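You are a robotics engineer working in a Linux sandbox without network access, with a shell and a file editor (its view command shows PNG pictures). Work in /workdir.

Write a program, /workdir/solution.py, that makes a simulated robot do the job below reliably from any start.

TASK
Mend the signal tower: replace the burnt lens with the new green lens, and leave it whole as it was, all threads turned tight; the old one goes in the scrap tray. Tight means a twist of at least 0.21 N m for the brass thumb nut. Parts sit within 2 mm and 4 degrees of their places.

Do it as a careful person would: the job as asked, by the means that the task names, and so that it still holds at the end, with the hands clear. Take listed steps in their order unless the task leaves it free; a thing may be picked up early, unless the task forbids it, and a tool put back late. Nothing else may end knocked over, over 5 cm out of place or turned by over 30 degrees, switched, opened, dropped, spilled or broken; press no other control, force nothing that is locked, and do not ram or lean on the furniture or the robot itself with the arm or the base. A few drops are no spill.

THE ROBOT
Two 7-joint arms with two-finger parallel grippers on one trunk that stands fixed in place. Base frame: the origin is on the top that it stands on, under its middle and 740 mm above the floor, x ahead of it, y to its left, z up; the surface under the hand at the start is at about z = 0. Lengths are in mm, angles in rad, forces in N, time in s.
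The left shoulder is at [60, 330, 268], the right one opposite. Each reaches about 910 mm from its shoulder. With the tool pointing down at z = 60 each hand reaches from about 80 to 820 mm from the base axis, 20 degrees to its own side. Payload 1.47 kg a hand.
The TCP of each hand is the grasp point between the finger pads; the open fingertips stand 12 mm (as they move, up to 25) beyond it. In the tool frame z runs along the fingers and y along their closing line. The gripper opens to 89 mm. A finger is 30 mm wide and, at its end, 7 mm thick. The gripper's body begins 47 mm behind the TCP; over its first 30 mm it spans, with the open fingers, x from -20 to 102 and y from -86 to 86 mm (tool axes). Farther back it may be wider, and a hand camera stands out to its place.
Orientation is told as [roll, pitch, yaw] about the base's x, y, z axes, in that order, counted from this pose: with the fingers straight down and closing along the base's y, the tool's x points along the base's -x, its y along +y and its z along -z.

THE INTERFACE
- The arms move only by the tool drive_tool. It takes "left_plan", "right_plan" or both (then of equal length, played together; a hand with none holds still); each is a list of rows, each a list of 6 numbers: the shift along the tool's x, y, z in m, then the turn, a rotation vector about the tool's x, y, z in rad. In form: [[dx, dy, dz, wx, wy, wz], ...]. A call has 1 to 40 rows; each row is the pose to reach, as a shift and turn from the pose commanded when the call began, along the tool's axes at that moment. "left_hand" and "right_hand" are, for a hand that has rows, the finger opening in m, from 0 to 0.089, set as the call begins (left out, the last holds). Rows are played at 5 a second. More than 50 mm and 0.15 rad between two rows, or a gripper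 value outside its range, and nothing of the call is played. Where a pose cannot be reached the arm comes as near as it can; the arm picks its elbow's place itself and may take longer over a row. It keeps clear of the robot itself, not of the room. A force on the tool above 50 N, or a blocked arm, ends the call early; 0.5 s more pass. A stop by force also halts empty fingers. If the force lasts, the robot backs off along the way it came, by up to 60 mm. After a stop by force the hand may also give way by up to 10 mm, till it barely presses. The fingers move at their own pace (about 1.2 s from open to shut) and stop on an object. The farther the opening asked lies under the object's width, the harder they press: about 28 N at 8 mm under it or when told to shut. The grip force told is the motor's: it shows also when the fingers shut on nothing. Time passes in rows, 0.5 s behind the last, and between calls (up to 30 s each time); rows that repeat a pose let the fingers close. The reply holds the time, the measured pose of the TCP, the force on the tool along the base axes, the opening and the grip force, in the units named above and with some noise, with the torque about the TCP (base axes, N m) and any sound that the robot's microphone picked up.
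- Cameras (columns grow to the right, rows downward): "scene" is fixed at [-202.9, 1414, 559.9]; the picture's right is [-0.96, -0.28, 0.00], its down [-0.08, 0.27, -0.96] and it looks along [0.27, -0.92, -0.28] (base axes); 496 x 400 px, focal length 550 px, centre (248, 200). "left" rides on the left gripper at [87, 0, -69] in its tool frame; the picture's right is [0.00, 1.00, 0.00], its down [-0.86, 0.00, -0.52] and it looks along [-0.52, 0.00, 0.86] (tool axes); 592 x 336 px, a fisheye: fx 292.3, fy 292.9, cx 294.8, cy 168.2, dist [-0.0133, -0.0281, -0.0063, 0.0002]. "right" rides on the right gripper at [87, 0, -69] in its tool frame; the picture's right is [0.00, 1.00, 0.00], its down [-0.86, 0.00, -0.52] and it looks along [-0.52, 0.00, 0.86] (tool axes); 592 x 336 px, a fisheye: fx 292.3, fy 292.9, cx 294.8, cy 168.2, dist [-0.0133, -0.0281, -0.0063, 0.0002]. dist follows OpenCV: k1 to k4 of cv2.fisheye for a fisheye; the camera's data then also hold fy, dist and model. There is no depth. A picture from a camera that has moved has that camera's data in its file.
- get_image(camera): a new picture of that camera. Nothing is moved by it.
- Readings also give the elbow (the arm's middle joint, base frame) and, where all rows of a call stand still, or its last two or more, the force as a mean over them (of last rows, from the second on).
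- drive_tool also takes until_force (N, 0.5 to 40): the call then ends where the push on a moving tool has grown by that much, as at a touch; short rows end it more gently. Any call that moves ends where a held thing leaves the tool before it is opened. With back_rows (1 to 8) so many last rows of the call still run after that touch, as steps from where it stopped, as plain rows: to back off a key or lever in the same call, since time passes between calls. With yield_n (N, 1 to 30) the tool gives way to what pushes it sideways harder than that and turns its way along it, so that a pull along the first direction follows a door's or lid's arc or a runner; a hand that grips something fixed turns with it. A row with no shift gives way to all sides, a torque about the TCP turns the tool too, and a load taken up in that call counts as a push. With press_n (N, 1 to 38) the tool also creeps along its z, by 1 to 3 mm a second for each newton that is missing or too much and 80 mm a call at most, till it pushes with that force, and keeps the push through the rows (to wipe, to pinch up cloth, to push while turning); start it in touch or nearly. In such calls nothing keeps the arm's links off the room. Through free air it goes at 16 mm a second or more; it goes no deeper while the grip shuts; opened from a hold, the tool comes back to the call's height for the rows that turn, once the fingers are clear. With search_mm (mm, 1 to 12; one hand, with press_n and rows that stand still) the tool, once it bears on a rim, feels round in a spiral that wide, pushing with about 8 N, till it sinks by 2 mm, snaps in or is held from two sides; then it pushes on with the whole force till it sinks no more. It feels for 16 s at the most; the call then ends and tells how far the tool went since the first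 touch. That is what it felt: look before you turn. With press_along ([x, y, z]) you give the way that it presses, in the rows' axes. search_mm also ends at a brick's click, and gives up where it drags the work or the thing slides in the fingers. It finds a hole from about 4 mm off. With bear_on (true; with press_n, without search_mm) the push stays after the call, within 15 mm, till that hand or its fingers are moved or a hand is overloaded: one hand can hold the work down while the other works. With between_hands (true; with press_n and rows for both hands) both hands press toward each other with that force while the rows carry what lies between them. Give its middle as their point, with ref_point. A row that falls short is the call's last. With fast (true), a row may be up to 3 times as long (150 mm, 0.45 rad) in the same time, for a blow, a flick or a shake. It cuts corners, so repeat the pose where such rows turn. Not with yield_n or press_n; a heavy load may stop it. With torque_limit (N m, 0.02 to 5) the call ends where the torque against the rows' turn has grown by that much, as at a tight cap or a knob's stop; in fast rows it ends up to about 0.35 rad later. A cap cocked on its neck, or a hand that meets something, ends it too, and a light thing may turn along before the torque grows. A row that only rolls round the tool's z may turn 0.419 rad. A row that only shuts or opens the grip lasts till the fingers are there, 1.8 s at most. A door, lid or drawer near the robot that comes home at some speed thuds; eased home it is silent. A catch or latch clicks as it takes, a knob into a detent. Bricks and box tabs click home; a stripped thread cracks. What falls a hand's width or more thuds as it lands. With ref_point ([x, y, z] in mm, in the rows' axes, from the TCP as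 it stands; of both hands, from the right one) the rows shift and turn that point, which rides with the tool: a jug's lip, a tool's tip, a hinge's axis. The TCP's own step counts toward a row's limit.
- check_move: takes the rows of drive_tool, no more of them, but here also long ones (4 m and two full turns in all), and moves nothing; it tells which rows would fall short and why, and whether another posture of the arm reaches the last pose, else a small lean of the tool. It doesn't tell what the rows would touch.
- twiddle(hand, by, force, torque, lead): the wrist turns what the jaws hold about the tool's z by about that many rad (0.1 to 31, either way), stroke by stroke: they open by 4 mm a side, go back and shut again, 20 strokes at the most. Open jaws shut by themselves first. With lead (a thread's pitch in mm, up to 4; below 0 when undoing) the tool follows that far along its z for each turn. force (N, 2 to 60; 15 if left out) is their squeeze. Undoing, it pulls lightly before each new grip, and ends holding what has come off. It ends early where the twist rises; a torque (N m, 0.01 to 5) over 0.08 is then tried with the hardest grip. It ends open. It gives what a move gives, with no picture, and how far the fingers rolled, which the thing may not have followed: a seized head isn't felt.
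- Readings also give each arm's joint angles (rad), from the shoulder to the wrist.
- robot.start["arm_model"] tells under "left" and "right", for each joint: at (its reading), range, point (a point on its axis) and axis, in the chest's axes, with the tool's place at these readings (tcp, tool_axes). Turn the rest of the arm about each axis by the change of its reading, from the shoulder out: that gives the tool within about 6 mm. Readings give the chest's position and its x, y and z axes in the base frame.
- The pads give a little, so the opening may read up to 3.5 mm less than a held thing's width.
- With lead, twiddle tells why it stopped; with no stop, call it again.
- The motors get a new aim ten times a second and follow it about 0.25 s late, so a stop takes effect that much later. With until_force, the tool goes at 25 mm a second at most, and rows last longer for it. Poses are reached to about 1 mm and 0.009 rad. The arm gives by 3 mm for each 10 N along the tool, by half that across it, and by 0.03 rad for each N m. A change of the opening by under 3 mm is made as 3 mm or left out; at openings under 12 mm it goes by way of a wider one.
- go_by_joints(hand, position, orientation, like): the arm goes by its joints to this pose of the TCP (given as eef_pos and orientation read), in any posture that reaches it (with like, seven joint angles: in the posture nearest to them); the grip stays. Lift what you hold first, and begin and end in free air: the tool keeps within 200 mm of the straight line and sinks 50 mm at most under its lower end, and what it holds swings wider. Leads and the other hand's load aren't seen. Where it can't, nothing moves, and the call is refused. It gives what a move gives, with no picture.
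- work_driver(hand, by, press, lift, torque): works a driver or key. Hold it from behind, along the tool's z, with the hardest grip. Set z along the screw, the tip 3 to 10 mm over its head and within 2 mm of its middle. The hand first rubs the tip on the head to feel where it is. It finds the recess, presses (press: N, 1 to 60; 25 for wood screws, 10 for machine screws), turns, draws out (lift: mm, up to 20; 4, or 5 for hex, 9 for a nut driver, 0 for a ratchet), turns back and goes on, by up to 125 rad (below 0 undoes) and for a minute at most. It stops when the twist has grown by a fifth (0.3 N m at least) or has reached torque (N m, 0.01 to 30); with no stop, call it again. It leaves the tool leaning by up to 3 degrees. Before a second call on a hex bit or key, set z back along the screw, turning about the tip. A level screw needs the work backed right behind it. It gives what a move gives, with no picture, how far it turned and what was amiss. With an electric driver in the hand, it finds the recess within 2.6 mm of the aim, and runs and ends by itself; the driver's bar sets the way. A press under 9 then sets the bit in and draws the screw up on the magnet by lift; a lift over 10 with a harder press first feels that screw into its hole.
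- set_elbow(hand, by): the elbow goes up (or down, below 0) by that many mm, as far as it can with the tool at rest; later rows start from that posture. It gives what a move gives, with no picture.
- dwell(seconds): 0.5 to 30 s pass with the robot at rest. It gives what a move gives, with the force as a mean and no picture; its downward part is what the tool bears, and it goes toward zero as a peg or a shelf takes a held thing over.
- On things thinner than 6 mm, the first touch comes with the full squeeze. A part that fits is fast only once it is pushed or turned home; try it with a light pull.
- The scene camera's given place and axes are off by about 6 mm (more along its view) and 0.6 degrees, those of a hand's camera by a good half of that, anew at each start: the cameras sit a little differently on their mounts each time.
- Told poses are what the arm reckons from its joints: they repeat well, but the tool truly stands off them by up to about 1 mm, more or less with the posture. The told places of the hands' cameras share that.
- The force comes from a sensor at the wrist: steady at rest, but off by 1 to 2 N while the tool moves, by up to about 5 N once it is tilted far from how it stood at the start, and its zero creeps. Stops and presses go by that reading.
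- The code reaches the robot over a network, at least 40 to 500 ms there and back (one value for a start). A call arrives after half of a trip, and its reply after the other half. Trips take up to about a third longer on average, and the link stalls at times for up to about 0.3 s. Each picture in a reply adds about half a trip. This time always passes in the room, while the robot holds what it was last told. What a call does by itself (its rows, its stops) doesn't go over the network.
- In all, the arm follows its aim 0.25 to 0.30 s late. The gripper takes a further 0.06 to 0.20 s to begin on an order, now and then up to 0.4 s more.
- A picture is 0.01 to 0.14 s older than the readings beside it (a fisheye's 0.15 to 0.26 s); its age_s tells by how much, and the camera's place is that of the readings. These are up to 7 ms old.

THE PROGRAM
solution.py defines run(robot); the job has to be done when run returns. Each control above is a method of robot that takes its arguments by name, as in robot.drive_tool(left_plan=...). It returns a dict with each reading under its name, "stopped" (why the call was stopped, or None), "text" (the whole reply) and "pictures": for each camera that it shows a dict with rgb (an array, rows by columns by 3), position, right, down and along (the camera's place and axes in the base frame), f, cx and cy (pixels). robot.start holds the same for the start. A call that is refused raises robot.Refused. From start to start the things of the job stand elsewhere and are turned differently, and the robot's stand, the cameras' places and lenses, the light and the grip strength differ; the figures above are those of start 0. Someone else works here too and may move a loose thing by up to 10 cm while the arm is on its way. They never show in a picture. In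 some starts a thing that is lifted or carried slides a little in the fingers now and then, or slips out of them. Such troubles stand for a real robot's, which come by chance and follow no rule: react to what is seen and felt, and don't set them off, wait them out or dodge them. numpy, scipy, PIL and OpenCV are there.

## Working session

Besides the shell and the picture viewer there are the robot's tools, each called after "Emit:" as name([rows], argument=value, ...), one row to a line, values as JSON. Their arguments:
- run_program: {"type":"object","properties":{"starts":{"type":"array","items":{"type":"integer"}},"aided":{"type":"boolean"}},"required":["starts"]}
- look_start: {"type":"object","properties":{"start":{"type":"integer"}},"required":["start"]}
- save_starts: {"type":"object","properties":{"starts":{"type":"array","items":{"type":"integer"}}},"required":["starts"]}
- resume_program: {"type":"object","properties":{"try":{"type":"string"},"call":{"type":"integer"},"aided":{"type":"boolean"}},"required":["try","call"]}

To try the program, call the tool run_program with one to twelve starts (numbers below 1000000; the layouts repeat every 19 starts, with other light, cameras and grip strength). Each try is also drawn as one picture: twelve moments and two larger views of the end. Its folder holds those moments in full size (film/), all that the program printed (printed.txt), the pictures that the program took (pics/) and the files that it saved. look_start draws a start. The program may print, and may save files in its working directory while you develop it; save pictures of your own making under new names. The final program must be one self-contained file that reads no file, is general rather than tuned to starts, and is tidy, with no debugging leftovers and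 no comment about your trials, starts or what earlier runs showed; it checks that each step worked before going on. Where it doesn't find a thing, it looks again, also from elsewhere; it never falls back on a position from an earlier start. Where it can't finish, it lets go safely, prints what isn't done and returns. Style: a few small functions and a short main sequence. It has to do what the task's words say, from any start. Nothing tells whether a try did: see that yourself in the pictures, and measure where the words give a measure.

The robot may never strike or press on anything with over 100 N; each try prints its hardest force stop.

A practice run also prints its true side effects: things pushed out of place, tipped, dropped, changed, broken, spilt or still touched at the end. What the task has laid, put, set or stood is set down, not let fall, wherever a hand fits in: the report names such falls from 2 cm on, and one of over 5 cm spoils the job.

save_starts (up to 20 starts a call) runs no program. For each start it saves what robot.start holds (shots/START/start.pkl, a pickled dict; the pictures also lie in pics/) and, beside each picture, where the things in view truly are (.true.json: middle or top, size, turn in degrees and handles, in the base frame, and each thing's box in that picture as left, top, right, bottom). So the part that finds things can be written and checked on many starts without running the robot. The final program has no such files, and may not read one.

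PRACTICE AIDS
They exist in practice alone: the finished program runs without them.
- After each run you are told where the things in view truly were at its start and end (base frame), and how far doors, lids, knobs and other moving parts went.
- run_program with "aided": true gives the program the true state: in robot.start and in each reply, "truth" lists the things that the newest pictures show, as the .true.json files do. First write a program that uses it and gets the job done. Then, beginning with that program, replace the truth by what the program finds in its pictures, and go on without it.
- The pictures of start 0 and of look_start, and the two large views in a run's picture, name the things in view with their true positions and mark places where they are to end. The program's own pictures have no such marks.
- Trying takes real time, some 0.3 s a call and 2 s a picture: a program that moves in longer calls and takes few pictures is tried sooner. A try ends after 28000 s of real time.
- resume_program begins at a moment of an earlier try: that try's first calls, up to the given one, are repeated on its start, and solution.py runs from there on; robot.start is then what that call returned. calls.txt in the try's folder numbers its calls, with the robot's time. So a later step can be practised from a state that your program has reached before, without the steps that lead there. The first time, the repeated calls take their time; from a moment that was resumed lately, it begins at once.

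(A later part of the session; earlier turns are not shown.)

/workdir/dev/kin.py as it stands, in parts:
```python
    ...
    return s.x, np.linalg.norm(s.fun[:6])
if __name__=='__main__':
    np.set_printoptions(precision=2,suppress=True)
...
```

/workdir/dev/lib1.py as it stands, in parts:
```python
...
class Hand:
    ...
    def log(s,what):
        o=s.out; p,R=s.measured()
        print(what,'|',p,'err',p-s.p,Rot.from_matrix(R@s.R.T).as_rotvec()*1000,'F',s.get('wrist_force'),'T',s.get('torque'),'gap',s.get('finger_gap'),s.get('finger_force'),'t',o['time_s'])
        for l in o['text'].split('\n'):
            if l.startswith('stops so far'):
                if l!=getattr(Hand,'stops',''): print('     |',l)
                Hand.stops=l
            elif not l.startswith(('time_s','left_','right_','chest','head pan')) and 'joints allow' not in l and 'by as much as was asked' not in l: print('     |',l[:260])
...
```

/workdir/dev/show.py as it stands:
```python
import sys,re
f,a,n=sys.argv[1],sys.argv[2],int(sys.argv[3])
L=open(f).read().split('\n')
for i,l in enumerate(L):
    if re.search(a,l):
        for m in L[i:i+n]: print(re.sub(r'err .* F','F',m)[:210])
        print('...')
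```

Emit:
run_program(starts=[45,46,47,48,49,50,51,52,53,54,55,56], aided=true)

```text
start 45: the program ran to its end; ended at 429 s after 146 calls; force stops 0; side effects: st green is still touched; picture: runs/020_start45/film.png
truly, at the start (base frame, mm): green lens middle [103.0, 136.0, 20.0], turned -165.0 degrees; orange lens middle [135.0, 50.0, 96.0], turned -90.0 degrees; red lens middle [135.0, 50.0, 132.0], turned -90.0 degrees; grey tower cover middle [135.0, 50.0, 157.0], turned -90.0 degrees; brass thumb nut middle [135.0, 50.0, 173.0], turned -90.0 degrees; burnt lens middle [135.0, 50.0, 60.0], turned -90.0 degrees; scrap tray top [48.0, -160.0, 4.0], turned 25.0 degrees; leaflet middle [321.0, 406.0, 133.0], turned -92.0 degrees
truly, at the end (base frame, mm): green lens middle [103.0, 136.0, 265.0], turned -165.0 degrees; orange lens middle [410.0, 20.0, 20.0], turned -134.0 degrees; red lens middle [411.0, -59.0, 20.0], turned -134.0 degrees; grey tower cover middle [410.0, -139.0, 9.0], turned -134.0 degrees; brass thumb nut middle [410.0, -219.0, 8.0], turned -138.0 degrees; burnt lens middle [48.0, -159.0, 24.0], turned -11.0 degrees; scrap tray top [48.0, -160.0, 4.0], turned 25.0 degrees; leaflet middle [321.0, 406.0, 133.0], turned -92.0 degrees; scrap tray middle [48.0, -160.0, 18.0], turned 25.0 degrees

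start 46: the program ran to its end; ended at 664 s after 273 calls; force stops 0; side effects: none; picture: runs/020_start46/film.png
truly, at the start (base frame, mm): green lens middle [131.0, 72.0, 20.0], turned 105.0 degrees; orange lens middle [185.0, 200.0, 96.0], turned -90.0 degrees; red lens middle [185.0, 200.0, 132.0], turned -90.0 degrees; grey tower cover middle [185.0, 200.0, 157.0], turned -90.0 degrees; brass thumb nut middle [185.0, 200.0, 173.0], turned -90.0 degrees; burnt lens middle [185.0, 200.0, 60.0], turned -90.0 degrees; scrap tray top [152.0, -109.0, 4.0], turned -150.0 degrees; leaflet middle [361.0, 550.0, 133.0], turned -105.0 degrees
truly, at the end (base frame, mm): green lens middle [185.0, 201.0, 60.0], turned 82.0 degrees; orange lens middle [185.0, 201.0, 96.0], turned -51.0 degrees; red lens middle [185.0, 201.0, 132.0], turned -91.0 degrees; grey tower cover middle [185.0, 201.0, 157.0], turned -91.0 degrees; brass thumb nut middle [185.0, 200.0, 173.0], turned -42.0 degrees; burnt lens middle [153.0, -109.0, 24.0], turned -67.0 degrees; scrap tray top [152.0, -109.0, 4.0], turned -150.0 degrees; leaflet middle [361.0, 550.0, 133.0], turned -105.0 degrees; scrap tray middle [152.0, -109.0, 18.0], turned -150.0 degrees

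start 47: the program ran to its end; ended at 675 s after 245 calls; force stops 0; side effects: none; picture: runs/020_start47/film.png
truly, at the start (base frame, mm): green lens middle [172.0, -203.0, 20.0], turned 166.0 degrees; orange lens middle [185.0, 0.0, 96.0], turned -90.0 degrees; red lens middle [185.0, 0.0, 132.0], turned -90.0 degrees; grey tower cover middle [185.0, 0.0, 157.0], turned -90.0 degrees; brass thumb nut middle [185.0, 0.0, 173.0], turned -90.0 degrees; burnt lens middle [185.0, 0.0, 60.0], turned -90.0 degrees; scrap tray top [303.0, -136.0, 4.0], turned -177.0 degrees; scrap tray middle [303.0, -136.0, 18.0], turned -177.0 degrees
truly, at the end (base frame, mm): green lens middle [185.0, 0.0, 60.0], turned 120.0 degrees; orange lens middle [185.0, 1.0, 96.0], turned -90.0 degrees; red lens middle [185.0, 1.0, 132.0], turned -90.0 degrees; grey tower cover middle [185.0, 0.0, 157.0], turned -90.0 degrees; brass thumb nut middle [185.0, 0.0, 173.0], turned 157.0 degrees; burnt lens middle [303.0, -136.0, 24.0], turned -123.0 degrees; scrap tray top [303.0, -136.0, 4.0], turned -177.0 degrees; scrap tray middle [303.0, -136.0, 18.0], turned -177.0 degrees; leaflet middle [295.0, 298.0, 133.0], turned -98.0 degrees

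start 48: the program ran to its end; ended at 652 s after 244 calls; force stops 0; side effects: none; picture: runs/020_start48/film.png
truly, at the start (base frame, mm): green lens middle [206.0, 24.0, 20.0], turned 42.0 degrees; orange lens middle [135.0, 150.0, 96.0], turned -90.0 degrees; red lens middle [135.0, 150.0, 132.0], turned -90.0 degrees; grey tower cover middle [135.0, 150.0, 157.0], turned -90.0 degrees; brass thumb nut middle [135.0, 150.0, 173.0], turned -90.0 degrees; burnt lens middle [135.0, 150.0, 60.0], turned -90.0 degrees; scrap tray top [43.0, -145.0, 4.0], turned -10.0 degrees; leaflet middle [315.0, 488.0, 133.0], turned -76.0 degrees
truly, at the end (base frame, mm): green lens middle [135.0, 150.0, 60.0], turned 86.0 degrees; orange lens middle [136.0, 150.0, 96.0], turned -91.0 degrees; red lens middle [135.0, 150.0, 132.0], turned -91.0 degrees; grey tower cover middle [135.0, 150.0, 157.0], turned -90.0 degrees; brass thumb nut middle [135.0, 150.0, 173.0], turned 113.0 degrees; burnt lens middle [44.0, -144.0, 24.0], turned -33.0 degrees; scrap tray top [43.0, -145.0, 4.0], turned -10.0 degrees; leaflet middle [315.0, 488.0, 133.0], turned -76.0 degrees; scrap tray middle [43.0, -145.0, 18.0], turned -10.0 degrees

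start 49: the program ran to its end; ended at 626 s after 244 calls; force stops 0; side effects: none; picture: runs/020_start49/film.png
truly, at the start (base frame, mm): green lens middle [327.0, 186.0, 20.0], turned 175.0 degrees; orange lens middle [185.0, 200.0, 96.0], turned -90.0 degrees; red lens middle [185.0, 200.0, 132.0], turned -90.0 degrees; grey tower cover middle [185.0, 200.0, 157.0], turned -90.0 degrees; brass thumb nut middle [185.0, 200.0, 173.0], turned -90.0 degrees; burnt lens middle [185.0, 200.0, 60.0], turned -90.0 degrees; scrap tray top [216.0, -72.0, 4.0], turned -52.0 degrees; leaflet middle [327.0, 576.0, 133.0], turned -105.0 degrees
truly, at the end (base frame, mm): green lens middle [185.0, 200.0, 60.0], turned -142.0 degrees; orange lens middle [185.0, 201.0, 96.0], turned -90.0 degrees; red lens middle [185.0, 201.0, 132.0], turned -91.0 degrees; grey tower cover middle [186.0, 200.0, 157.0], turned -91.0 degrees; brass thumb nut middle [185.0, 200.0, 173.0], turned 159.0 degrees; burnt lens middle [216.0, -71.0, 24.0], turned -100.0 degrees; scrap tray top [216.0, -72.0, 4.0], turned -52.0 degrees; leaflet middle [327.0, 576.0, 133.0], turned -105.0 degrees; scrap tray middle [216.0, -72.0, 18.0], turned -52.0 degrees

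start 50: the program ran to its end; ended at 720 s after 246 calls; force stops 0; side effects: none; picture: runs/020_start50/film.png
truly, at the start (base frame, mm): green lens middle [118.0, 66.0, 20.0], turned -110.0 degrees; orange lens middle [185.0, 200.0, 96.0], turned -90.0 degrees; red lens middle [185.0, 200.0, 132.0], turned -90.0 degrees; grey tower cover middle [185.0, 200.0, 157.0], turned -90.0 degrees; brass thumb nut middle [185.0, 200.0, 173.0], turned -90.0 degrees; burnt lens middle [185.0, 200.0, 60.0], turned -90.0 degrees; scrap tray top [136.0, -160.0, 4.0], turned 81.0 degrees; leaflet middle [409.0, 429.0, 133.0], turned -86.0 degrees
truly, at the end (base frame, mm): green lens middle [185.0, 200.0, 60.0], turned -167.0 degrees; orange lens middle [185.0, 201.0, 96.0], turned -90.0 degrees; red lens middle [185.0, 200.0, 132.0], turned -90.0 degrees; grey tower cover middle [185.0, 199.0, 157.0], turned -90.0 degrees; brass thumb nut middle [185.0, 200.0, 173.0], turned -55.0 degrees; burnt lens middle [135.0, -160.0, 24.0], turned -44.0 degrees; scrap tray top [136.0, -160.0, 4.0], turned 81.0 degrees; leaflet middle [409.0, 429.0, 133.0], turned -86.0 degrees

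start 51: the program ran to its end; ended at 398 s after 144 calls; force stops 0; side effects: st green is still touched; picture: runs/020_start51/film.png
truly, at the start (base frame, mm): green lens middle [17.0, -124.0, 20.0], turned 142.0 degrees; orange lens middle [185.0, 100.0, 96.0], turned -90.0 degrees; red lens middle [185.0, 100.0, 132.0], turned -90.0 degrees; grey tower cover middle [185.0, 100.0, 157.0], turned -90.0 degrees; brass thumb nut middle [185.0, 100.0, 173.0], turned -90.0 degrees; burnt lens middle [185.0, 100.0, 60.0], turned -90.0 degrees; scrap tray top [205.0, -82.0, 4.0], turned 145.0 degrees; leaflet middle [353.0, 469.0, 133.0], turned -95.0 degrees; scrap tray middle [205.0, -82.0, 18.0], turned 145.0 degrees
truly, at the end (base frame, mm): green lens middle [17.0, -124.0, 264.0], turned 142.0 degrees; orange lens middle [410.0, 21.0, 20.0], turned -134.0 degrees; red lens middle [410.0, -59.0, 20.0], turned -134.0 degrees; grey tower cover middle [411.0, -140.0, 9.0], turned -134.0 degrees; brass thumb nut middle [411.0, -220.0, 8.0], turned -39.0 degrees; burnt lens middle [205.0, -82.0, 24.0], turned -100.0 degrees; scrap tray top [205.0, -82.0, 4.0], turned 145.0 degrees; scrap tray middle [205.0, -82.0, 18.0], turned 145.0 degrees; leaflet middle [353.0, 469.0, 133.0], turned -95.0 degrees

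start 52: the program ran to its end; ended at 703 s after 268 calls; force stops 0; side effects: none; picture: runs/020_start52/film.png
truly, at the start (base frame, mm): green lens middle [103.0, -129.0, 20.0], turned 79.0 degrees; orange lens middle [185.0, 200.0, 96.0], turned -90.0 degrees; red lens middle [185.0, 200.0, 132.0], turned -90.0 degrees; grey tower cover middle [185.0, 200.0, 157.0], turned -90.0 degrees; brass thumb nut middle [185.0, 200.0, 173.0], turned -90.0 degrees; burnt lens middle [185.0, 200.0, 60.0], turned -90.0 degrees; scrap tray top [171.0, 16.0, 4.0], turned 129.0 degrees; leaflet middle [407.0, 403.0, 133.0], turned -86.0 degrees; scrap tray middle [171.0, 16.0, 18.0], turned 129.0 degrees
truly, at the end (base frame, mm): green lens middle [185.0, 201.0, 60.0], turned 22.0 degrees; orange lens middle [185.0, 201.0, 96.0], turned -91.0 degrees; red lens middle [185.0, 201.0, 132.0], turned -90.0 degrees; grey tower cover middle [185.0, 201.0, 157.0], turned -91.0 degrees; brass thumb nut middle [185.0, 200.0, 173.0], turned -173.0 degrees; burnt lens middle [172.0, 16.0, 24.0], turned -101.0 degrees; scrap tray top [171.0, 16.0, 4.0], turned 129.0 degrees; scrap tray middle [171.0, 16.0, 18.0], turned 129.0 degrees; leaflet middle [407.0, 403.0, 133.0], turned -86.0 degrees

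start 53: the program ran to its end; ended at 313 s after 93 calls; force stops 0; side effects: none; picture: runs/020_start53/film.png
truly, at the start (base frame, mm): green lens middle [21.0, -117.0, 20.0], turned -63.0 degrees; orange lens middle [135.0, 150.0, 96.0], turned -90.0 degrees; red lens middle [135.0, 150.0, 132.0], turned -90.0 degrees; grey tower cover middle [135.0, 150.0, 157.0], turned -90.0 degrees; brass thumb nut middle [135.0, 150.0, 173.0], turned -90.0 degrees; burnt lens middle [135.0, 150.0, 60.0], turned -90.0 degrees; scrap tray top [154.0, -5.0, 4.0], turned 160.0 degrees; leaflet middle [332.0, 444.0, 133.0], turned -89.0 degrees
truly, at the end (base frame, mm): green lens middle [21.0, -117.0, 20.0], turned -63.0 degrees; orange lens middle [135.0, 150.0, 96.0], turned -90.0 degrees; red lens middle [191.0, 155.0, 29.0], turned -86.0 degrees; grey tower cover middle [411.0, -140.0, 9.0], turned -134.0 degrees; brass thumb nut middle [410.0, -220.0, 8.0], turned 152.0 degrees; burnt lens middle [135.0, 150.0, 60.0], turned -90.0 degrees; scrap tray top [154.0, -5.0, 4.0], turned 160.0 degrees; leaflet middle [332.0, 444.0, 133.0], turned -89.0 degrees; scrap tray middle [154.0, -5.0, 18.0], turned 160.0 degrees

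start 54: the program ran to its end; ended at 371 s after 147 calls; force stops 0; side effects: st green is still touched; picture: runs/020_start54/film.png
truly, at the start (base frame, mm): green lens middle [12.0, -203.0, 20.0], turned 42.0 degrees; orange lens middle [185.0, 100.0, 96.0], turned -90.0 degrees; red lens middle [185.0, 100.0, 132.0], turned -90.0 degrees; grey tower cover middle [185.0, 100.0, 157.0], turned -90.0 degrees; brass thumb nut middle [185.0, 100.0, 173.0], turned -90.0 degrees; burnt lens middle [185.0, 100.0, 60.0], turned -90.0 degrees; scrap tray top [211.0, -114.0, 4.0], turned -85.0 degrees; leaflet middle [301.0, 451.0, 133.0], turned -90.0 degrees
truly, at the end (base frame, mm): green lens middle [13.0, -203.0, 264.0], turned 42.0 degrees; orange lens middle [409.0, 21.0, 20.0], turned -134.0 degrees; red lens middle [410.0, -61.0, 20.0], turned -134.0 degrees; grey tower cover middle [410.0, -139.0, 9.0], turned -134.0 degrees; brass thumb nut middle [410.0, -220.0, 8.0], turned -39.0 degrees; burnt lens middle [211.0, -114.0, 24.0], turned -89.0 degrees; scrap tray top [211.0, -114.0, 4.0], turned -85.0 degrees; scrap tray middle [211.0, -114.0, 18.0], turned -85.0 degrees; leaflet middle [301.0, 451.0, 133.0], turned -90.0 degrees

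start 55: the program ran to its end; ended at 821 s after 247 calls; force stops 0; side effects: none; picture: runs/020_start55/film.png
truly, at the start (base frame, mm): green lens middle [162.0, 68.0, 20.0], turned -140.0 degrees; orange lens middle [185.0, 200.0, 96.0], turned -90.0 degrees; red lens middle [185.0, 200.0, 132.0], turned -90.0 degrees; grey tower cover middle [185.0, 200.0, 157.0], turned -90.0 degrees; brass thumb nut middle [185.0, 200.0, 173.0], turned -90.0 degrees; burnt lens middle [185.0, 200.0, 60.0], turned -90.0 degrees; scrap tray top [124.0, -99.0, 4.0], turned -82.0 degrees; leaflet middle [375.0, 552.0, 133.0], turned -94.0 degrees
truly, at the end (base frame, mm): green lens middle [185.0, 200.0, 60.0], turned -141.0 degrees; orange lens middle [185.0, 201.0, 96.0], turned -90.0 degrees; red lens middle [185.0, 200.0, 132.0], turned -91.0 degrees; grey tower cover middle [184.0, 201.0, 157.0], turned -91.0 degrees; brass thumb nut middle [185.0, 200.0, 173.0], turned 112.0 degrees; burnt lens middle [124.0, -99.0, 24.0], turned -56.0 degrees; scrap tray top [124.0, -99.0, 4.0], turned -82.0 degrees; leaflet middle [375.0, 552.0, 133.0], turned -94.0 degrees; scrap tray middle [124.0, -99.0, 18.0], turned -82.0 degrees

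start 56: the program ran to its end; ended at 737 s after 279 calls; force stops 0; side effects: none; picture: runs/020_start56/film.png
truly, at the start (base frame, mm): green lens middle [3.0, 150.0, 20.0], turned -91.0 degrees; orange lens middle [185.0, 200.0, 96.0], turned -90.0 degrees; red lens middle [185.0, 200.0, 132.0], turned -90.0 degrees; grey tower cover middle [185.0, 200.0, 157.0], turned -90.0 degrees; brass thumb nut middle [185.0, 200.0, 173.0], turned -90.0 degrees; burnt lens middle [185.0, 200.0, 60.0], turned -90.0 degrees; scrap tray top [132.0, -49.0, 4.0], turned -96.0 degrees; leaflet middle [339.0, 535.0, 133.0], turned -84.0 degrees
truly, at the end (base frame, mm): green lens middle [186.0, 200.0, 60.0], turned -91.0 degrees; orange lens middle [185.0, 201.0, 96.0], turned -91.0 degrees; red lens middle [186.0, 200.0, 132.0], turned -91.0 degrees; grey tower cover middle [185.0, 201.0, 157.0], turned -91.0 degrees; brass thumb nut middle [185.0, 200.0, 173.0], turned -38.0 degrees; burnt lens middle [135.0, -49.0, 24.0], turned -45.0 degrees; scrap tray top [132.0, -49.0, 4.0], turned -96.0 degrees; leaflet middle [339.0, 535.0, 133.0], turned -84.0 degrees; scrap tray middle [132.0, -49.0, 18.0], turned -96.0 degrees
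```

```bash
cd /workdir; for s in 45 46 47 48 49 50 51 52 53 54 55 56; do echo "== $s"; grep -E "EVENT|left the|passed its|leant|blocked|REFUSED|went since|slip at" runs/020_start$s/log.txt | uniq | cut -c1-150 | head -14; done
```

```text
== 45
REFUSED [138.62  46.27 280.  ] -0.8 0.52 it found no way there; nothing moved
REFUSED [ 330. -100.  300.] -1.57 0.52 it found no way there; nothing moved
EVENT gave up no way
== 46
     | stopped (right hand): the held thing left the tool; the commanded pose is now the measured one
   EVENT lost brass thumb nut tcp [ 413.8 -177.1  283.1] now [421.0, -172.0, 8.0] 0
   EVENT slide brass thumb nut [-0.6  0.1 -0.7] tilt 1 tcp [ 410.6 -220.1   62.2]
   EVENT slide red lens [-0.6 -1.1 -2.6] tilt 2 tcp [410.6 -66.1 279.7]
   EVENT slide red lens [ 0.4 -3.7 -6.1] tilt 5 tcp [410.6 -65.5  70.2]
   EVENT slide orange lens [ 0.6 -0.8 -2.4] tilt 2 tcp [189.  196.1 279.5]
   EVENT slide orange lens [-0.7 -0.7 -3. ] tilt 2 tcp [410.7  13.5 280.1]
   EVENT slide orange lens [-0.3 -1.9 -4. ] tilt 2 tcp [410.3  14.7  70.1]
   EVENT moved orange lens [410.0, 19.0, 20.0] [491.0, -36.0, 20.0] 0 tcp [410.   13.8  95.1]
   EVENT slide orange lens [-0.9  0.1 -1.1] tilt 0 tcp [188.5 196.2 280.2]
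   EVENT slide grey tower cover [ 0.   0.5 -0.5] tilt 1 tcp [185.  200.5 177. ]
   EVENT slide brass thumb nut [-0.3  0.6  1.2] tilt 1 tcp [185.3 199.4 208.3]
EVENT done
== 47
   EVENT slide red lens [-0.2 -1.6 -0.2] tilt 0 tcp [188.8  -3.2 280.3]
   EVENT slide red lens [-0.5  0.2  0.5] tilt 0 tcp [ 410.5 -234.3  279.6]
   EVENT slide grey tower cover [-0.8  0.4 -1.3] tilt 0 tcp [186.8  -0.4 280.8]
EVENT done
== 48
   EVENT slide red lens [ 1.9 -0.1 -2.7] tilt 2 tcp [138.7 146.4 279.8]
   EVENT slide red lens [-0.1 -1.1 -3.1] tilt 2 tcp [410.1 -64.1 280.2]
   EVENT slide red lens [-0.2 -1.3 -3.3] tilt 2 tcp [410.2 -64.9  70.4]
   EVENT slide burnt lens [ 0.6 -0.  -4.1] tilt 2 tcp [139.  146.3 219.2]
   EVENT slide burnt lens [ 0.5  0.1 -4.3] tilt 2 tcp [139.1 146.2 279.4]
   EVENT slide burnt lens [ 1.   0.7 -5.3] tilt 4 tcp [  48.1 -143.7  279.4]
   EVENT slide burnt lens [ 2.  -0.2 -6.9] tilt 4 tcp [  48.1 -143.8   74. ]
   EVENT slide red lens [ 0.6 -0.8 -2.6] tilt 2 tcp [410.4 -65.4 280.7]
   EVENT slide red lens [ 0.9 -0.4 -3.7] tilt 2 tcp [137.7 146.7 279.8]
   EVENT slide red lens [ 1.6 -1.4 -3.7] tilt 2 tcp [138.  146.7 221.8]
   EVENT slide red lens [ 0.7 -0.5 -3.4] tilt 2 tcp [137.9 146.8 151.5]
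EVENT done
== 49
   EVENT slide brass thumb nut [ 0.1  0.8 -2.7] tilt 0 tcp [ 409.9 -220.8  280.2]
   EVENT slide grey tower cover [0.2 0.  1.7] tilt 0 tcp [184.8 200.  279.8]
   EVENT slide grey tower cover [-0.5  1.1  0.2] tilt 0 tcp [ 410.5 -141.1  280.3]
EVENT done
== 50
   EVENT slide grey tower cover [-0.5  1.4  0.5] tilt 0 tcp [ 410.5 -141.4  280. ]
   EVENT slide grey tower cover [-0.7 -0.4  0.1] tilt 0 tcp [ 409.7 -139.6   63.4]
   EVENT slide orange lens [-0.4  1.9  0.3] tilt 0 tcp [410.3  12.8 279.8]
   EVENT slide orange lens [0.4 0.5 0.2] tilt 0 tcp [409.6  14.3  69.9]
EVENT done
== 51
   EVENT slide brass thumb nut [0.  0.2 1.6] tilt 2 tcp [185.   99.8 202.9]
   EVENT slide brass thumb nut [-0.2  0.2  1.3] tilt 2 tcp [185.2  99.8 280.2]
REFUSED [188.62  96.27 280.  ] -0.8 0.52 it found no way there; nothing moved
REFUSED [ 330. -100.  300.] -1.57 0.52 it found no way there; nothing moved
EVENT gave up no way
== 52
     | stopped (right hand): the held thing left the tool; the commanded pose is now the measured one
   EVENT lost brass thumb nut tcp [ 415.  -158.5  282.8] now [416.0, -159.0, 8.0] 0
   EVENT slide brass thumb nut [ 0.5  0.3 -1.3] tilt 1 tcp [ 415.5 -159.3  279.8]
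   EVENT slide grey tower cover [0.  0.3 1.5] tilt 0 tcp [185.  199.7 279. ]
   EVENT slide grey tower cover [-0.1 -2.1 -0.3] tilt 0 tcp [ 410.1 -138.9  279.8]
   EVENT slide orange lens [ 1.7 -0.5 -3.3] tilt 3 tcp [188.9 195.8 280.4]
   EVENT slide orange lens [ 0.3 -1.5 -3.3] tilt 3 tcp [409.7  14.3 280.4]
   EVENT slide orange lens [-0.5 -2.  -2.9] tilt 3 tcp [410.5  14.8  70. ]
   EVENT slide red lens [-1. -1. -0.] tilt 0 tcp [188.6 197.3 280.1]
   EVENT slide red lens [ 0.6 -0.2 -0.1] tilt 0 tcp [189.1 196.4 218.2]
   EVENT slide brass thumb nut [-0.5  0.3  0.9] tilt 1 tcp [185.5 199.7 210.6]
EVENT done
== 53
REFUSED [ 410. -220.  280.] -1.5707963267948966 0 it found no way there; nothing moved
REFUSED [ 330. -100.  300.] -1.57 0 it found no way there; nothing moved
     | stopped (right hand): the held thing left the tool; the commanded pose is now the measured one
   EVENT lost red lens tcp [324.4  40.8 281.3] now [191.0, 155.0, 29.0] 108
EVENT gave up not upright
== 54
REFUSED [188.62  96.27 280.  ] -0.8 0.52 it found no way there; nothing moved
REFUSED [ 330. -100.  300.] -1.57 0.52 it found no way there; nothing moved
EVENT gave up no way
== 55
   EVENT slide grey tower cover [-0.2 -0.3  0.2] tilt 0 tcp [ 409.2 -139.7   63.3]
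   EVENT slide red lens [-1.4  0.9  0.4] tilt 0 tcp [410.4 -64.1 279.7]
   EVENT slide orange lens [ 0.9 -0.1 -0.9] tilt 0 tcp [187.7 196.4 218. ]
   EVENT slide grey tower cover [ 1.7 -1.1 -0.6] tilt 0 tcp [183.3 201.1 280.1]
     | the right tool went since the first touch: [-0.1, 0.2, -0.4]
EVENT done
== 56
   EVENT slide brass thumb nut [ 0.1  1.2 -0.6] tilt 1 tcp [ 409.9 -220.2  280.1]
   EVENT slide brass thumb nut [-0.3  0.5 -2. ] tilt 1 tcp [ 410.3 -220.5   61.5]
   EVENT slide grey tower cover [-0.7  0.9 -0.8] tilt 0 tcp [ 410.7 -141.9  280.3]
   EVENT slide red lens [ 0.1  0.1 -2.5] tilt 2 tcp [409.9 -66.3 279.6]
   EVENT slide red lens [-0.5 -1.  -3.1] tilt 2 tcp [410.5 -65.2  70.2]
   EVENT slide burnt lens [ 2.  -0.1 -2.3] tilt 2 tcp [137.2 -48.9 280.4]
   EVENT slide burnt lens [ 3.   0.6 -5. ] tilt 4 tcp [137.2 -49.6  74.1]
REFUSED [ -2.1  151.01 280.  ] 2.945243112740431 0.52 it found no way there; nothing moved
REFUSED [ -2.2 150.  280. ] 3.141592653589793 0.52 it found no way there; nothing moved
REFUSED [ -1.8  151.99 280.  ] 2.748893571891069 0.52 it found no way there; nothing moved
   EVENT slide red lens [-0.8  1.1 -4. ] tilt 5 tcp [188.4 196.2 280.1]
   EVENT slide red lens [-0.1 -0.2 -3.8] tilt 5 tcp [188.7 196.5 221.9]
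     | the right tool went since the first touch: [-1.2, 0.6, -58.9]
     | stopped (right hand): the held thing left the tool; the commanded pose is now the measured one
```

```bash
cd /workdir && for s in 45 51 54; do python3 dev/show.py runs/020_start$s/log.txt "pick green" 3 | cut -c1-130; done; grep -B4 -A3 "REFUSED" runs/020_start53/log.txt | head -12| sed -e 's/err .* F/F/' | cut -c1-190;  grep -B5 -A1 "left the" runs/020_start53/log.txt | sed -e 's/err .* F/F/' | cut -c1-190; echo 56;  grep -B6 -A12 "left the" runs/020_start56/log.txt | sed -e 's/err .* F/F/' | cut -c1-190; python3 dev/show.py runs/020_start56/log.txt "pick green" 9 | cut -c1-130; echo 55; grep -B4 -A4 "went since" runs/020_start55/log.txt | sed -e 's/err .* F/F/' | cut -c1-190
```

```text
===== pick green lens
jump [1.587, 0.162, 0.14, 1.724, -0.459, 1.552, 2.201] | [ 98.2 138.6 279.7] F [-0.5, -0.2, -0.5] T [0.0, -0.1, 0.03] gap 65.6 0.0
right hand would fall short: row 2 (row 2: the arm would meet the other arm; short by 46.0 mm and 0.0 rad; no clear posture reache
...
===== pick green lens
jump [2.339, -1.026, 0.047, 2.712, -0.469, 1.569, 1.799] | [  12.4 -126.9  279.5] F [0.9, -0.2, -0.5] T [0.07, 0.09, 0.05] gap 65.
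chosen right -2.55 clear 21
...
===== pick green lens
jump [2.07, -0.834, 0.195, 2.552, -0.136, 1.854, 2.55] | [   7.5 -200.9  280.7] F [0.5, 0.4, 1.0] T [-0.02, 0.11, -0.06] gap 65.5 
chosen right 2.75 clear 5
...
     | stopped: it has come off its thread and is still held
move | [135.1 149.6 204.9] F [0.0, -0.1, -0.3] T [0.0, -0.01, 0.0] gap 27.2 28.1 t 227.2
move | [135.2 149.9 280.6] F [-0.4, -0.1, -0.5] T [0.0, -0.06, -0.01] gap 27.2 27.6 t 229.9
===== put brass thumb nut (410, -220)
REFUSED [ 410. -220.  280.] -1.5707963267948966 0 it found no way there; nothing moved
REFUSED [ 330. -100.  300.] -1.57 0 it found no way there; nothing moved
jump [0.663, -0.396, -0.307, 2.262, -0.122, 1.264, -1.356] | [ 410.  -220.5  279.8] F [-0.4, -0.2, -0.5] T [0.01, -0.06, -0.01] gap 27.2 28.3 t 234.7
chosen right -1.37 clear 56
move | [ 409.7 -220.5   62.1] F [-0.2, -0.2, -0.3] T [0.03, -0.04, 0.0] gap 27.2 28.2 t 237.8
move | [138.6 146.  220.3] F [-0.8, -0.7, 0.5] T [0.02, -0.15, -0.07] gap 48.4 27.7 t 292.9
move | [139.  146.1 280.1] F [-0.9, -0.3, 0.5] T [-0.03, -0.16, -0.05] gap 48.4 27.3 t 294.7
===== put red lens (410, -60)
jump [0.691, -0.246, 0.054, 2.257, 0.607, 0.984, -1.442] | [324.4  40.8 281.3] F [-2.2, -0.2, 0.2] T [0.03, -0.2, -0.13] gap 9.2 0.9 t 297.1
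     | heard: thud
     | stopped (right hand): the held thing left the tool; the commanded pose is now the measured one
move | [322.3  43.3 280.8] F [-1.0, -0.9, 0.4] T [0.06, -0.14, -0.09] gap 65.5 0.1 t 299.2
56
move | [ 409.9 -219.    27.4] F [0.2, 0.5, -0.3] T [-0.07, 0.02, 0.0] gap 39.6 0.1 t 474.9
move | [ 409.9 -219.    27.5] F [0.1, 0.6, -0.3] T [-0.08, 0.02, 0.0] gap 27.2 28.2 t 476.6
move | [ 410.  -218.8  280.2] F [0.3, 0.1, -0.6] T [-0.01, 0.04, -0.01] gap 27.2 27.7 t 479.1
===== fit brass thumb nut
jump [1.023, 0.059, -0.003, 1.778, 0.007, 1.319, -1.082] | [317.3  91.1 294.4] F [1.1, -1.1, -0.3] T [0.21, 0.12, -0.03] gap 0.0 22.5 t 480.9
     | heard: thud
     | stopped (right hand): the held thing left the tool; the commanded pose is now the measured one
move | [317.7  89.1 294. ] F [0.4, -0.1, -0.4] T [0.0, 0.06, -0.01] gap 66.4 0.1 t 482.9
move | [317.6  88.9 299.5] F [-0.1, -0.3, -0.3] T [0.04, -0.03, -0.01] gap 66.4 0.0 t 486.7
jump [0.222, -0.618, -0.005, 2.178, 0.515, 1.653, -1.698] | [ 299.3 -150.1  399.9] F [0.9, -0.1, -0.3] T [0.05, 0.12, 0.05] gap 66.4 0.0 t 488.7
jump [1.012, -0.168, -0.101, 1.866, 0.456, 1.201, -1.147] | [289.8 109.6 399.7] F [0.0, 0.2, -0.6] T [0.03, 0.0, 0.01] gap 66.4 0.0 t 491.6
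jump [1.105, -0.433, -0.08, 2.061, 0.489, 1.487, -1.546] | [149.9  30.1 400. ] F [0.4, 0.3, -0.6] T [-0.01, 0.08, 0.03] gap 66.4 0.1 t 494.0
   EVENT lost brass thumb nut tcp [317.3  91.1 294.4] now [365.0, 60.0, 8.0] 0
===== pick brass thumb nut
jump [0.901, 0.059, 0.003, 1.822, 0.0, 1.26, -0.668] | [366.4  59.8 279.8] F [-0.2, 0.3, -0.9] T [-0.04, -0.04, 0.0] gap 66.4 0.1 t 496.1
chosen right -1.57 clear 100
move | [365.3  60.2  86.7] F [0.6, 0.3, -0.2] T [-0.04, 0.08, -0.01] gap 40.4 0.1 t 498.6
move | [365.6  60.4  27. ] F [0.2, 0.5, -0.3] T [-0.07, 0.03, 0.0] gap 40.4 0.1 t 502.4
move | [365.6  60.5  27.2] F [0.2, 0.5, 0.0] T [-0.07, 0.04, -0.01] gap 27.2 28.4 t 504.2
===== pick green lens
REFUSED [ -2.1  151.01 280.  ] 2.945243112740431 0.52 it found no way there; nothing moved
jump [-0.037, -0.688, 0.356, 2.485, 0.768, 1.26, -1.541] | [ 330.8 -100.3  300.3] F [0.3, 0.1, -0.6] T [0.03, 0.02, 0.02] gap 65.6
REFUSED [ -2.1  151.01 280.  ] 2.945243112740431 0.52 it found no way there; nothing moved
REFUSED [ -2.2 150.  280. ] 3.141592653589793 0.52 it found no way there; nothing moved
jump [-0.037, -0.686, 0.356, 2.485, 0.77, 1.258, -1.539] | [330.3 -99.3 300.1] F [0.2, -0.1, -0.5] T [0.05, 0.03, 0.01] gap 65.6 0
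REFUSED [ -2.2 150.  280. ] 3.141592653589793 0.52 it found no way there; nothing moved
REFUSED [ -1.8  151.99 280.  ] 2.748893571891069 0.52 it found no way there; nothing moved
jump [-0.037, -0.686, 0.356, 2.485, 0.77, 1.258, -1.539] | [330.3 -99.3 300.1] F [0.0, 0.1, -0.6] T [0.04, -0.01, 0.0] gap 65.6 0.
...
55
move | [183.5 201.1 211.9] F [0.1, -0.1, -0.2] T [0.02, 0.01, -0.01] gap 48.4 26.9 t 512.8
move | [183.8 201.1 201.5] F [1.3, -0.8, 0.7] T [0.01, -0.04, -0.01] gap 48.4 27.1 t 516.1
move | [184.5 200.8 177.3] F [7.0, -6.3, 8.6] T [0.05, -0.09, -0.01] gap 48.4 27.2 t 535.2
     | right hand out of reach, approached as far as the arm can: row 4 (row 4: the arm would meet the robot's body; short by 0.0 mm and 0.0 rad)
     | the right tool went since the first touch: [-0.1, 0.2, -0.4]
move | [184.4 200.6 177.3] F [0.7, -1.0, 0.9] T [0.02, -0.02, 0.0] gap 48.4 26.8 t 536.8
move | [184.5 200.7 177.3] F [-0.1, -0.1, 0.0] T [0.02, -0.03, -0.01] gap 65.5 0.1 t 539.1
move | [182.9 201.3 279.7] F [-0.1, -0.1, -0.4] T [0.01, -0.02, 0.0] gap 65.5 0.0 t 541.7
===== pick brass thumb nut
```

View /workdir/runs/020_start53/film.png

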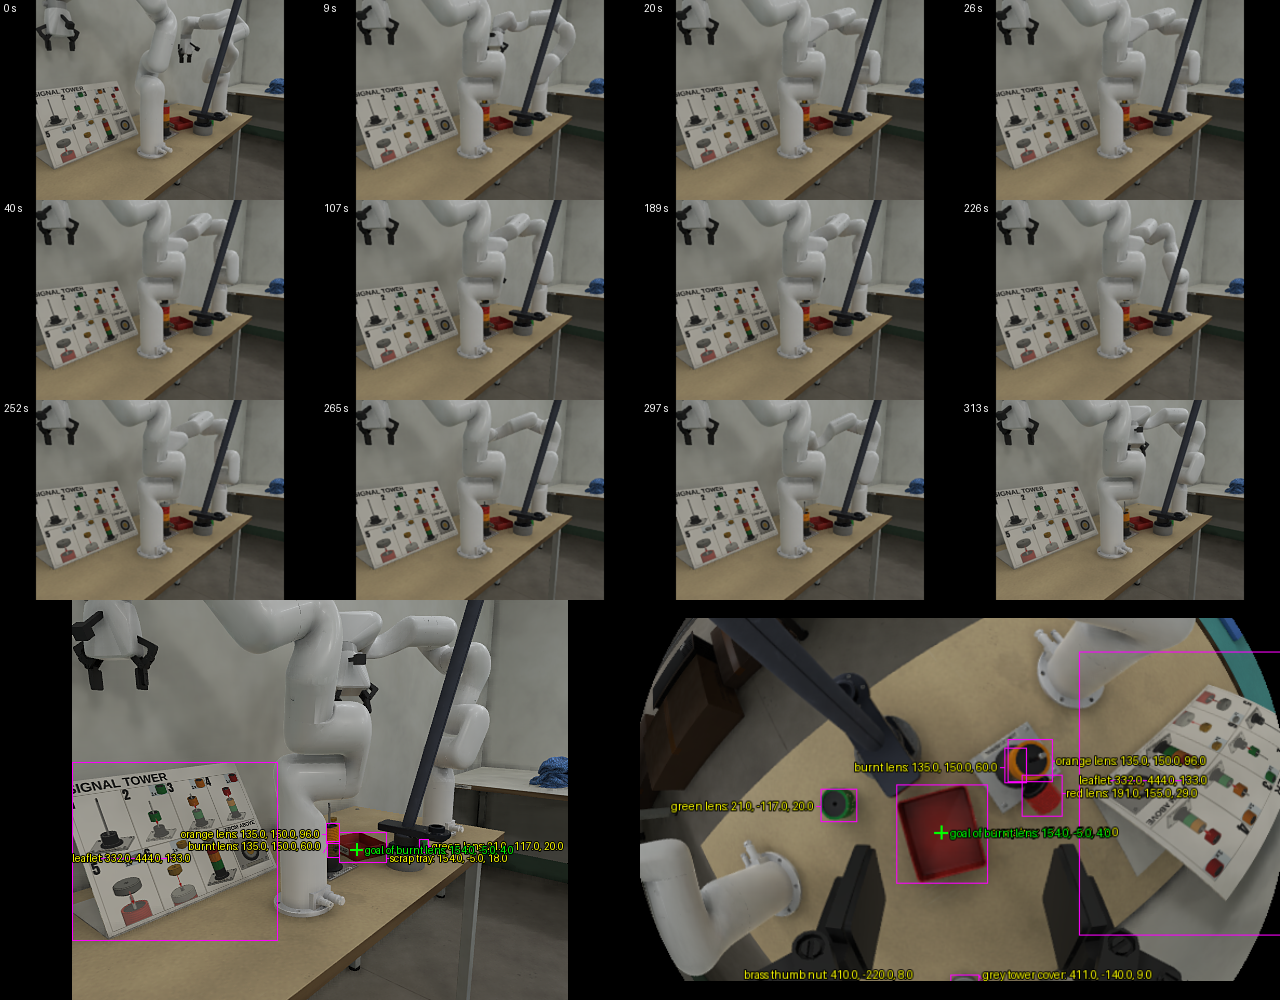

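```bash
cd /workdir && cat > dev/browse.py <<'EOF'
import pickle,sys,cv2,numpy as np
def sheet(items,out,cols=4,sc=1.0,crop=None):
    ims=[]
    for im,label in items:
        im=im[...,::-1].copy()
        if crop: im=im[crop[1]:crop[3],crop[0]:crop[2]]
        im=cv2.resize(im,None,fx=sc,fy=sc,interpolation=cv2.INTER_CUBIC if sc>=1 else cv2.INTER_AREA)
        cv2.putText(im,label,(3,12),0,0.42,(0,255,255),1); ims.append(im)
    H=max(i.shape[0] for i in ims); W=max(i.shape[1] for i in ims)
    ims=[cv2.copyMakeBorder(i,0,H-i.shape[0],0,W-i.shape[1],0) for i in ims]
    while len(ims)%cols: ims.append(ims[0]*0)
    cv2.imwrite(out,np.vstack([np.hstack(ims[i:i+cols]) for i in range(0,len(ims),cols)]))
if __name__=='__main__':
    P=pickle.load(open(sys.argv[1]+'/pics.pkl','rb'))
    if len(sys.argv)==2:
        print(' '.join(f"{i}:{p[2][2]:.0f}/{p[4]:.0f}" for i,p in enumerate(P)))
    else:
        sheet([(P[int(i)][0]['rgb'],f"{i} {P[int(i)][2].round()}") for i in sys.argv[2:]],'view/a.png',4,1.0,(136,40,456,336))
EOF
python3 dev/browse.py runs/020_start48
```

```text
0:400/89 1:400/89 2:400/89 3:225/40 4:225/40 5:225/40 6:193/40 7:205/27 8:280/27 9:280/27 10:62/27 11:28/40 12:280/40 13:220/66 14:176/66 15:176/48 16:220/48 17:280/48 18:280/48 19:64/48 20:29/66 21:280/66 22:220/66 23:147/66 24:147/48 25:220/48 26:280/48 27:280/48 28:70/48 29:38/66 30:280/66 31:220/66 32:111/66 33:111/48 34:220/48 35:280/48 36:280/48 37:70/48 38:35/66 39:280/66 40:220/66 41:75/66 42:75/48 43:220/48 44:280/48 45:280/48 46:74/48 47:46/66 48:280/66 49:280/66 50:95/66 51:35/66 52:35/49 53:280/49 54:280/49 55:217/49 56:75/49 57:75/66 58:280/66 59:280/66 60:95/66 61:35/66 62:35/48 63:280/48 64:280/48 65:218/48 66:112/48 67:112/66 68:280/66 69:280/66 70:95/66 71:35/66 72:35/48 73:280/48 74:280/48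 75:222/48 76:152/48 77:152/66 78:280/66 79:280/66 80:88/66 81:28/66 82:28/48 83:280/48 84:280/48 85:212/48 86:172/48 87:172/66 88:280/66 89:280/66 90:87/40 91:27/40 92:27/27 93:280/27 94:280/27 95:210/27 96:198/27 97:196/42 98:193/42 99:191/42 100:280/42
```

```bash
cd /workdir && python3 dev/browse.py runs/020_start48 3 6 13 15 22 24 40 43 50 52 55 75 80 85 90 95
```

```text
(no output)
```

View /workdir/view/a.png

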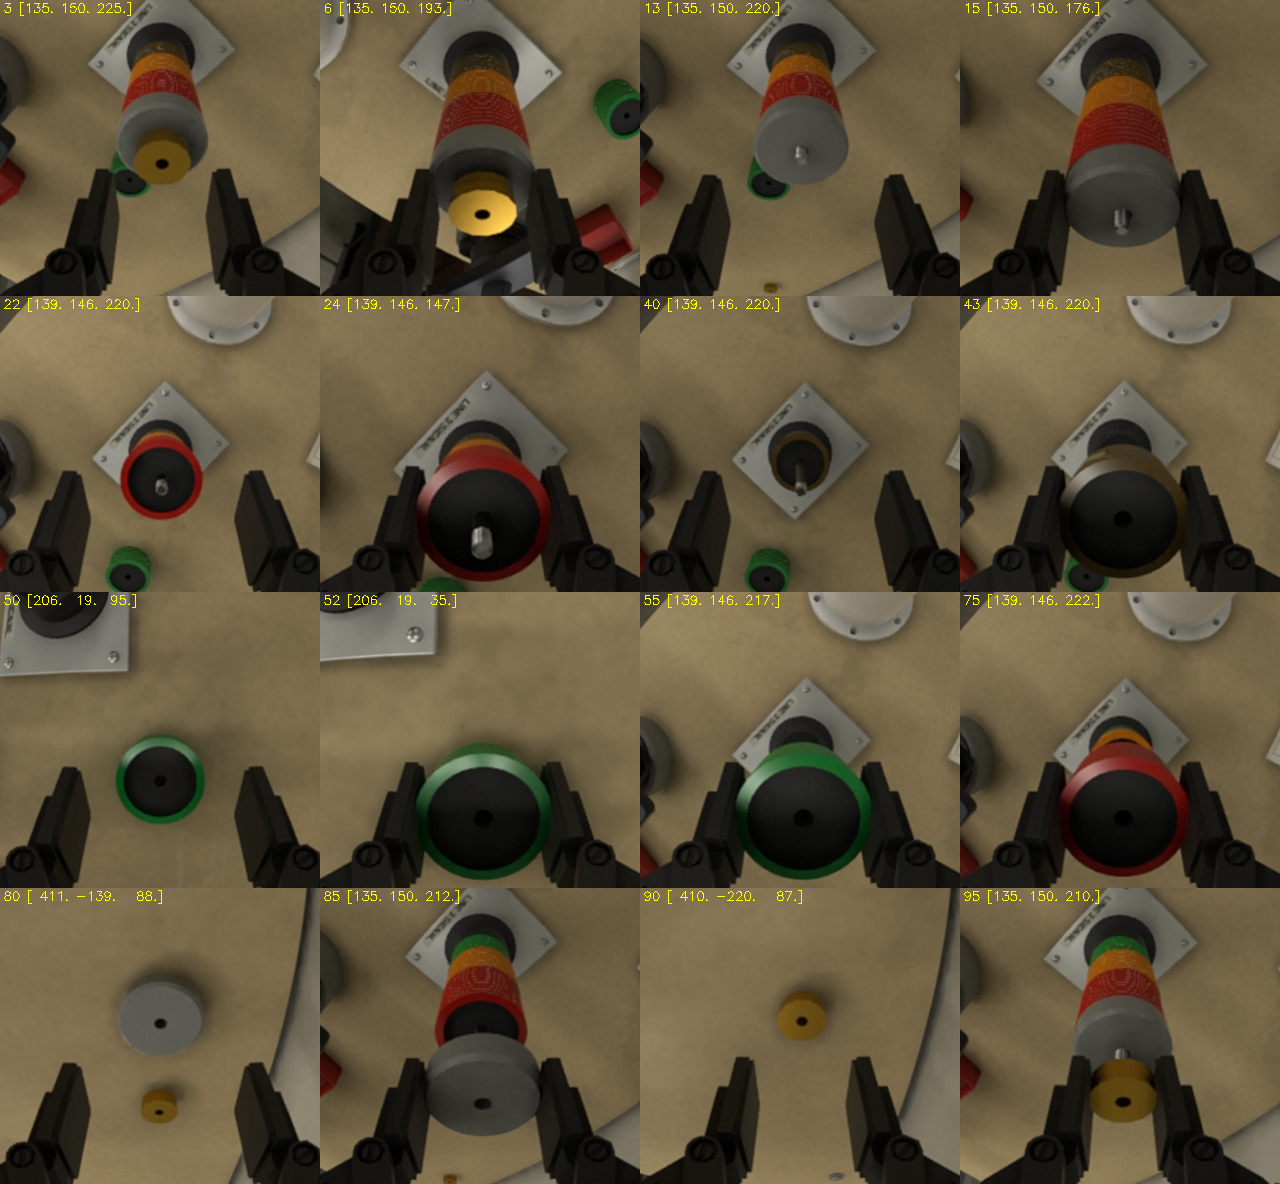

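```bash
cd /workdir && cat > dev/colours.py <<'EOF'
import pickle,glob,numpy as np,cv2
np.set_printoptions(precision=2,suppress=True,linewidth=200)
def project(pic,P):
    d=(P-np.array(pic['position']))@np.array([pic['right'],pic['down'],pic['along']]).T
    r=np.hypot(d[...,0],d[...,1])+1e-9; t=np.arctan2(r,d[...,2])
    s=t*np.polyval([*pic['dist'][::-1],1],t*t)/r
    return np.stack([pic['cx']+pic['f']*s*d[...,0],pic['cy']+pic['fy']*s*d[...,1]],-1)
def sample(pic,P):
    uv=np.round(project(pic,P)).astype(int); ok=(uv[:,0]>60)&(uv[:,0]<530)&(uv[:,1]>=0)&(uv[:,1]<215)
    return pic['rgb'][uv[ok,1],uv[ok,0]].astype(float)
def feat(c):
    l=np.log(c+8); return np.stack([l[...,0]-l[...,1],l[...,2]-l[...,1],np.log(c.max(-1)+8)],-1)
if __name__=='__main__':
  G=np.stack(np.meshgrid(np.arange(0,520,10),np.arange(-400,400,10),[0]),-1).reshape(-1,3)
  D={}
  for f in sorted(glob.glob('runs/0[12][60]_*/pics.pkl')):
    P=pickle.load(open(f,'rb')); tabs=[]
    for pic,tr,p,R,gap in P:
        c=sample(pic,G)
        if len(c)<30: continue
        tab=np.median(feat(c),0); tabs.append(tab)
        D.setdefault('table',[]).append(feat(c[::10])-tab)
        for n,t in tr.items():
            if 'centre' not in t or t['tilt']>1 or n=='leaflet': continue
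            c0=np.array(t['centre']); top=t['foot_top_z'][1]
            if np.linalg.norm(c0-pic['position'])>330: continue
            ring=lambda r,z,a=np.linspace(0,6.28,16): np.c_[c0[0]+r*np.cos(a),c0[1]+r*np.sin(a),a*0+z]
            v=np.array(pic['position'])-c0; a0=np.arctan2(v[1],v[0])
            if n=='scrap tray': D.setdefault(n,[]).append(feat(sample(pic,ring(40,10)))-tab); continue
            if top<45:
                if 'lens' in n:
                    if np.hypot(v[0],v[1])>90: D.setdefault(n,[]).append(feat(sample(pic,ring(25,top-18,a0+np.linspace(-.7,.7,8))))-tab)
                    D.setdefault('black',[]).append(feat(sample(pic,ring(11,top-3)))-tab)
                else: D.setdefault(n,[]).append(feat(sample(pic,ring(13 if 'cover' in n else 8,top)))-tab)
            elif 'lens' in n and top<160 and np.hypot(v[0],v[1])>70: D.setdefault(n+' T',[]).append(feat(sample(pic,ring(25,top-18,a0+np.linspace(-.7,.7,8))))-tab)
    tabs=np.array(tabs); print(f[5:16],np.median(tabs,0),tabs.std(0))
  for n,v in D.items():
    v=np.concatenate(v); print(n.ljust(18),len(v),*[np.percentile(v[:,i],[5,25,50,75,95]) for i in range(3)])
EOF
python3 dev/colours.py
```

```text
016_start38 [ 0.15 -0.27  5.04] [0.   0.01 0.07]
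016_start39 [ 0.11 -0.26  4.87] [0.01 0.   0.1 ]
016_start40 [ 0.15 -0.3   4.86] [0.   0.01 0.06]
016_start42 [ 0.1  -0.25  4.84] [0.01 0.02 0.07]
016_start43 [ 0.07 -0.2   4.99] [0.   0.01 0.07]
016_start44 [ 0.11 -0.22  4.98] [0.   0.01 0.05]
020_start45 [ 0.1  -0.24  4.86] [0.01 0.04 0.06]
020_start46 [ 0.09 -0.27  4.9 ] [0.   0.   0.07]
020_start47 [ 0.12 -0.22  4.86] [0.01 0.02 0.07]
020_start48 [ 0.13 -0.32  4.79] [0.   0.03 0.07]
020_start49 [ 0.09 -0.29  4.9 ] [0.   0.   0.06]
020_start50 [ 0.11 -0.26  4.89] [0.   0.   0.07]
020_start51 [ 0.09 -0.24  4.93] [0.   0.   0.07]
020_start52 [ 0.04 -0.19  4.82] [0.   0.01 0.1 ]
020_start53 [ 0.12 -0.23  4.88] [0.   0.02 0.07]
020_start54 [ 0.08 -0.21  4.8 ] [0.01 0.01 0.07]
020_start55 [ 0.18 -0.34  4.88] [0.   0.   0.07]
020_start56 [ 0.1  -0.26  5.06] [0.01 0.02 0.08]
table              165761 [-0.11 -0.02  0.    0.01  0.24] [-0.04 -0.01  0.    0.1   0.23] [-0.78 -0.12  0.    0.07  0.19]
green lens         541 [-0.93 -0.8  -0.69 -0.6  -0.19] [-0.59 -0.52 -0.47 -0.41 -0.03] [-0.93 -0.78 -0.66 -0.55 -0.39]
black              1681 [-0.16 -0.13 -0.11 -0.1  -0.05] [0.18 0.24 0.26 0.27 0.3 ] [-1.35 -1.17 -1.07 -0.94 -0.54]
orange lens T      2947 [0.   0.37 0.4  0.43 0.76] [-1.31 -1.04 -0.85 -0.61 -0.  ] [-0.22 -0.05  0.08  0.18  0.27]
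red lens T         2995 [0.   0.77 0.93 1.07 1.29] [-0.16 -0.06 -0.01  0.04  0.14] [-0.35 -0.2  -0.07  0.03  0.14]
burnt lens T       1693 [-0.03  0.05  0.11  0.17  0.4 ] [-0.87 -0.38 -0.25 -0.07  0.09] [-0.92 -0.71 -0.57 -0.38  0.09]
brass thumb nut    288 [0.1  0.13 0.14 0.15 0.16] [-0.93 -0.85 -0.81 -0.77 -0.56] [-0.46 -0.39 -0.25 -0.19 -0.07]
scrap tray         788 [0.01 0.61 0.75 0.86 0.98] [0.03 0.16 0.2  0.22 0.25] [-1.03 -0.47 -0.29 -0.13 -0.  ]
grey tower cover   194 [-0.14 -0.13 -0.12 -0.11 -0.09] [0.2  0.21 0.22 0.23 0.25] [-0.43 -0.37 -0.3  -0.26 -0.17]
red lens           24 [0.82 0.94 1.04 1.13 1.28] [-0.09 -0.07 -0.05 -0.03  0.03] [-0.38 -0.26 -0.24 -0.19 -0.12]
orange lens        44 [0.38 0.4  0.42 0.44 0.5 ] [-1.4  -1.07 -0.95 -0.89 -0.74] [-0.36 -0.22 -0.14 -0.11 -0.06]
burnt lens         126 [0.43 0.55 0.7  0.84 1.13] [-0.63 -0.41 -0.21 -0.02  0.22] [-1.51 -1.28 -1.15 -1.02 -0.86]
green lens T       1208 [-1.09 -0.95 -0.81 -0.54  0.27] [-0.75 -0.54 -0.49 -0.42 -0.  ] [-0.74 -0.49 -0.34 -0.22  0.07]
```

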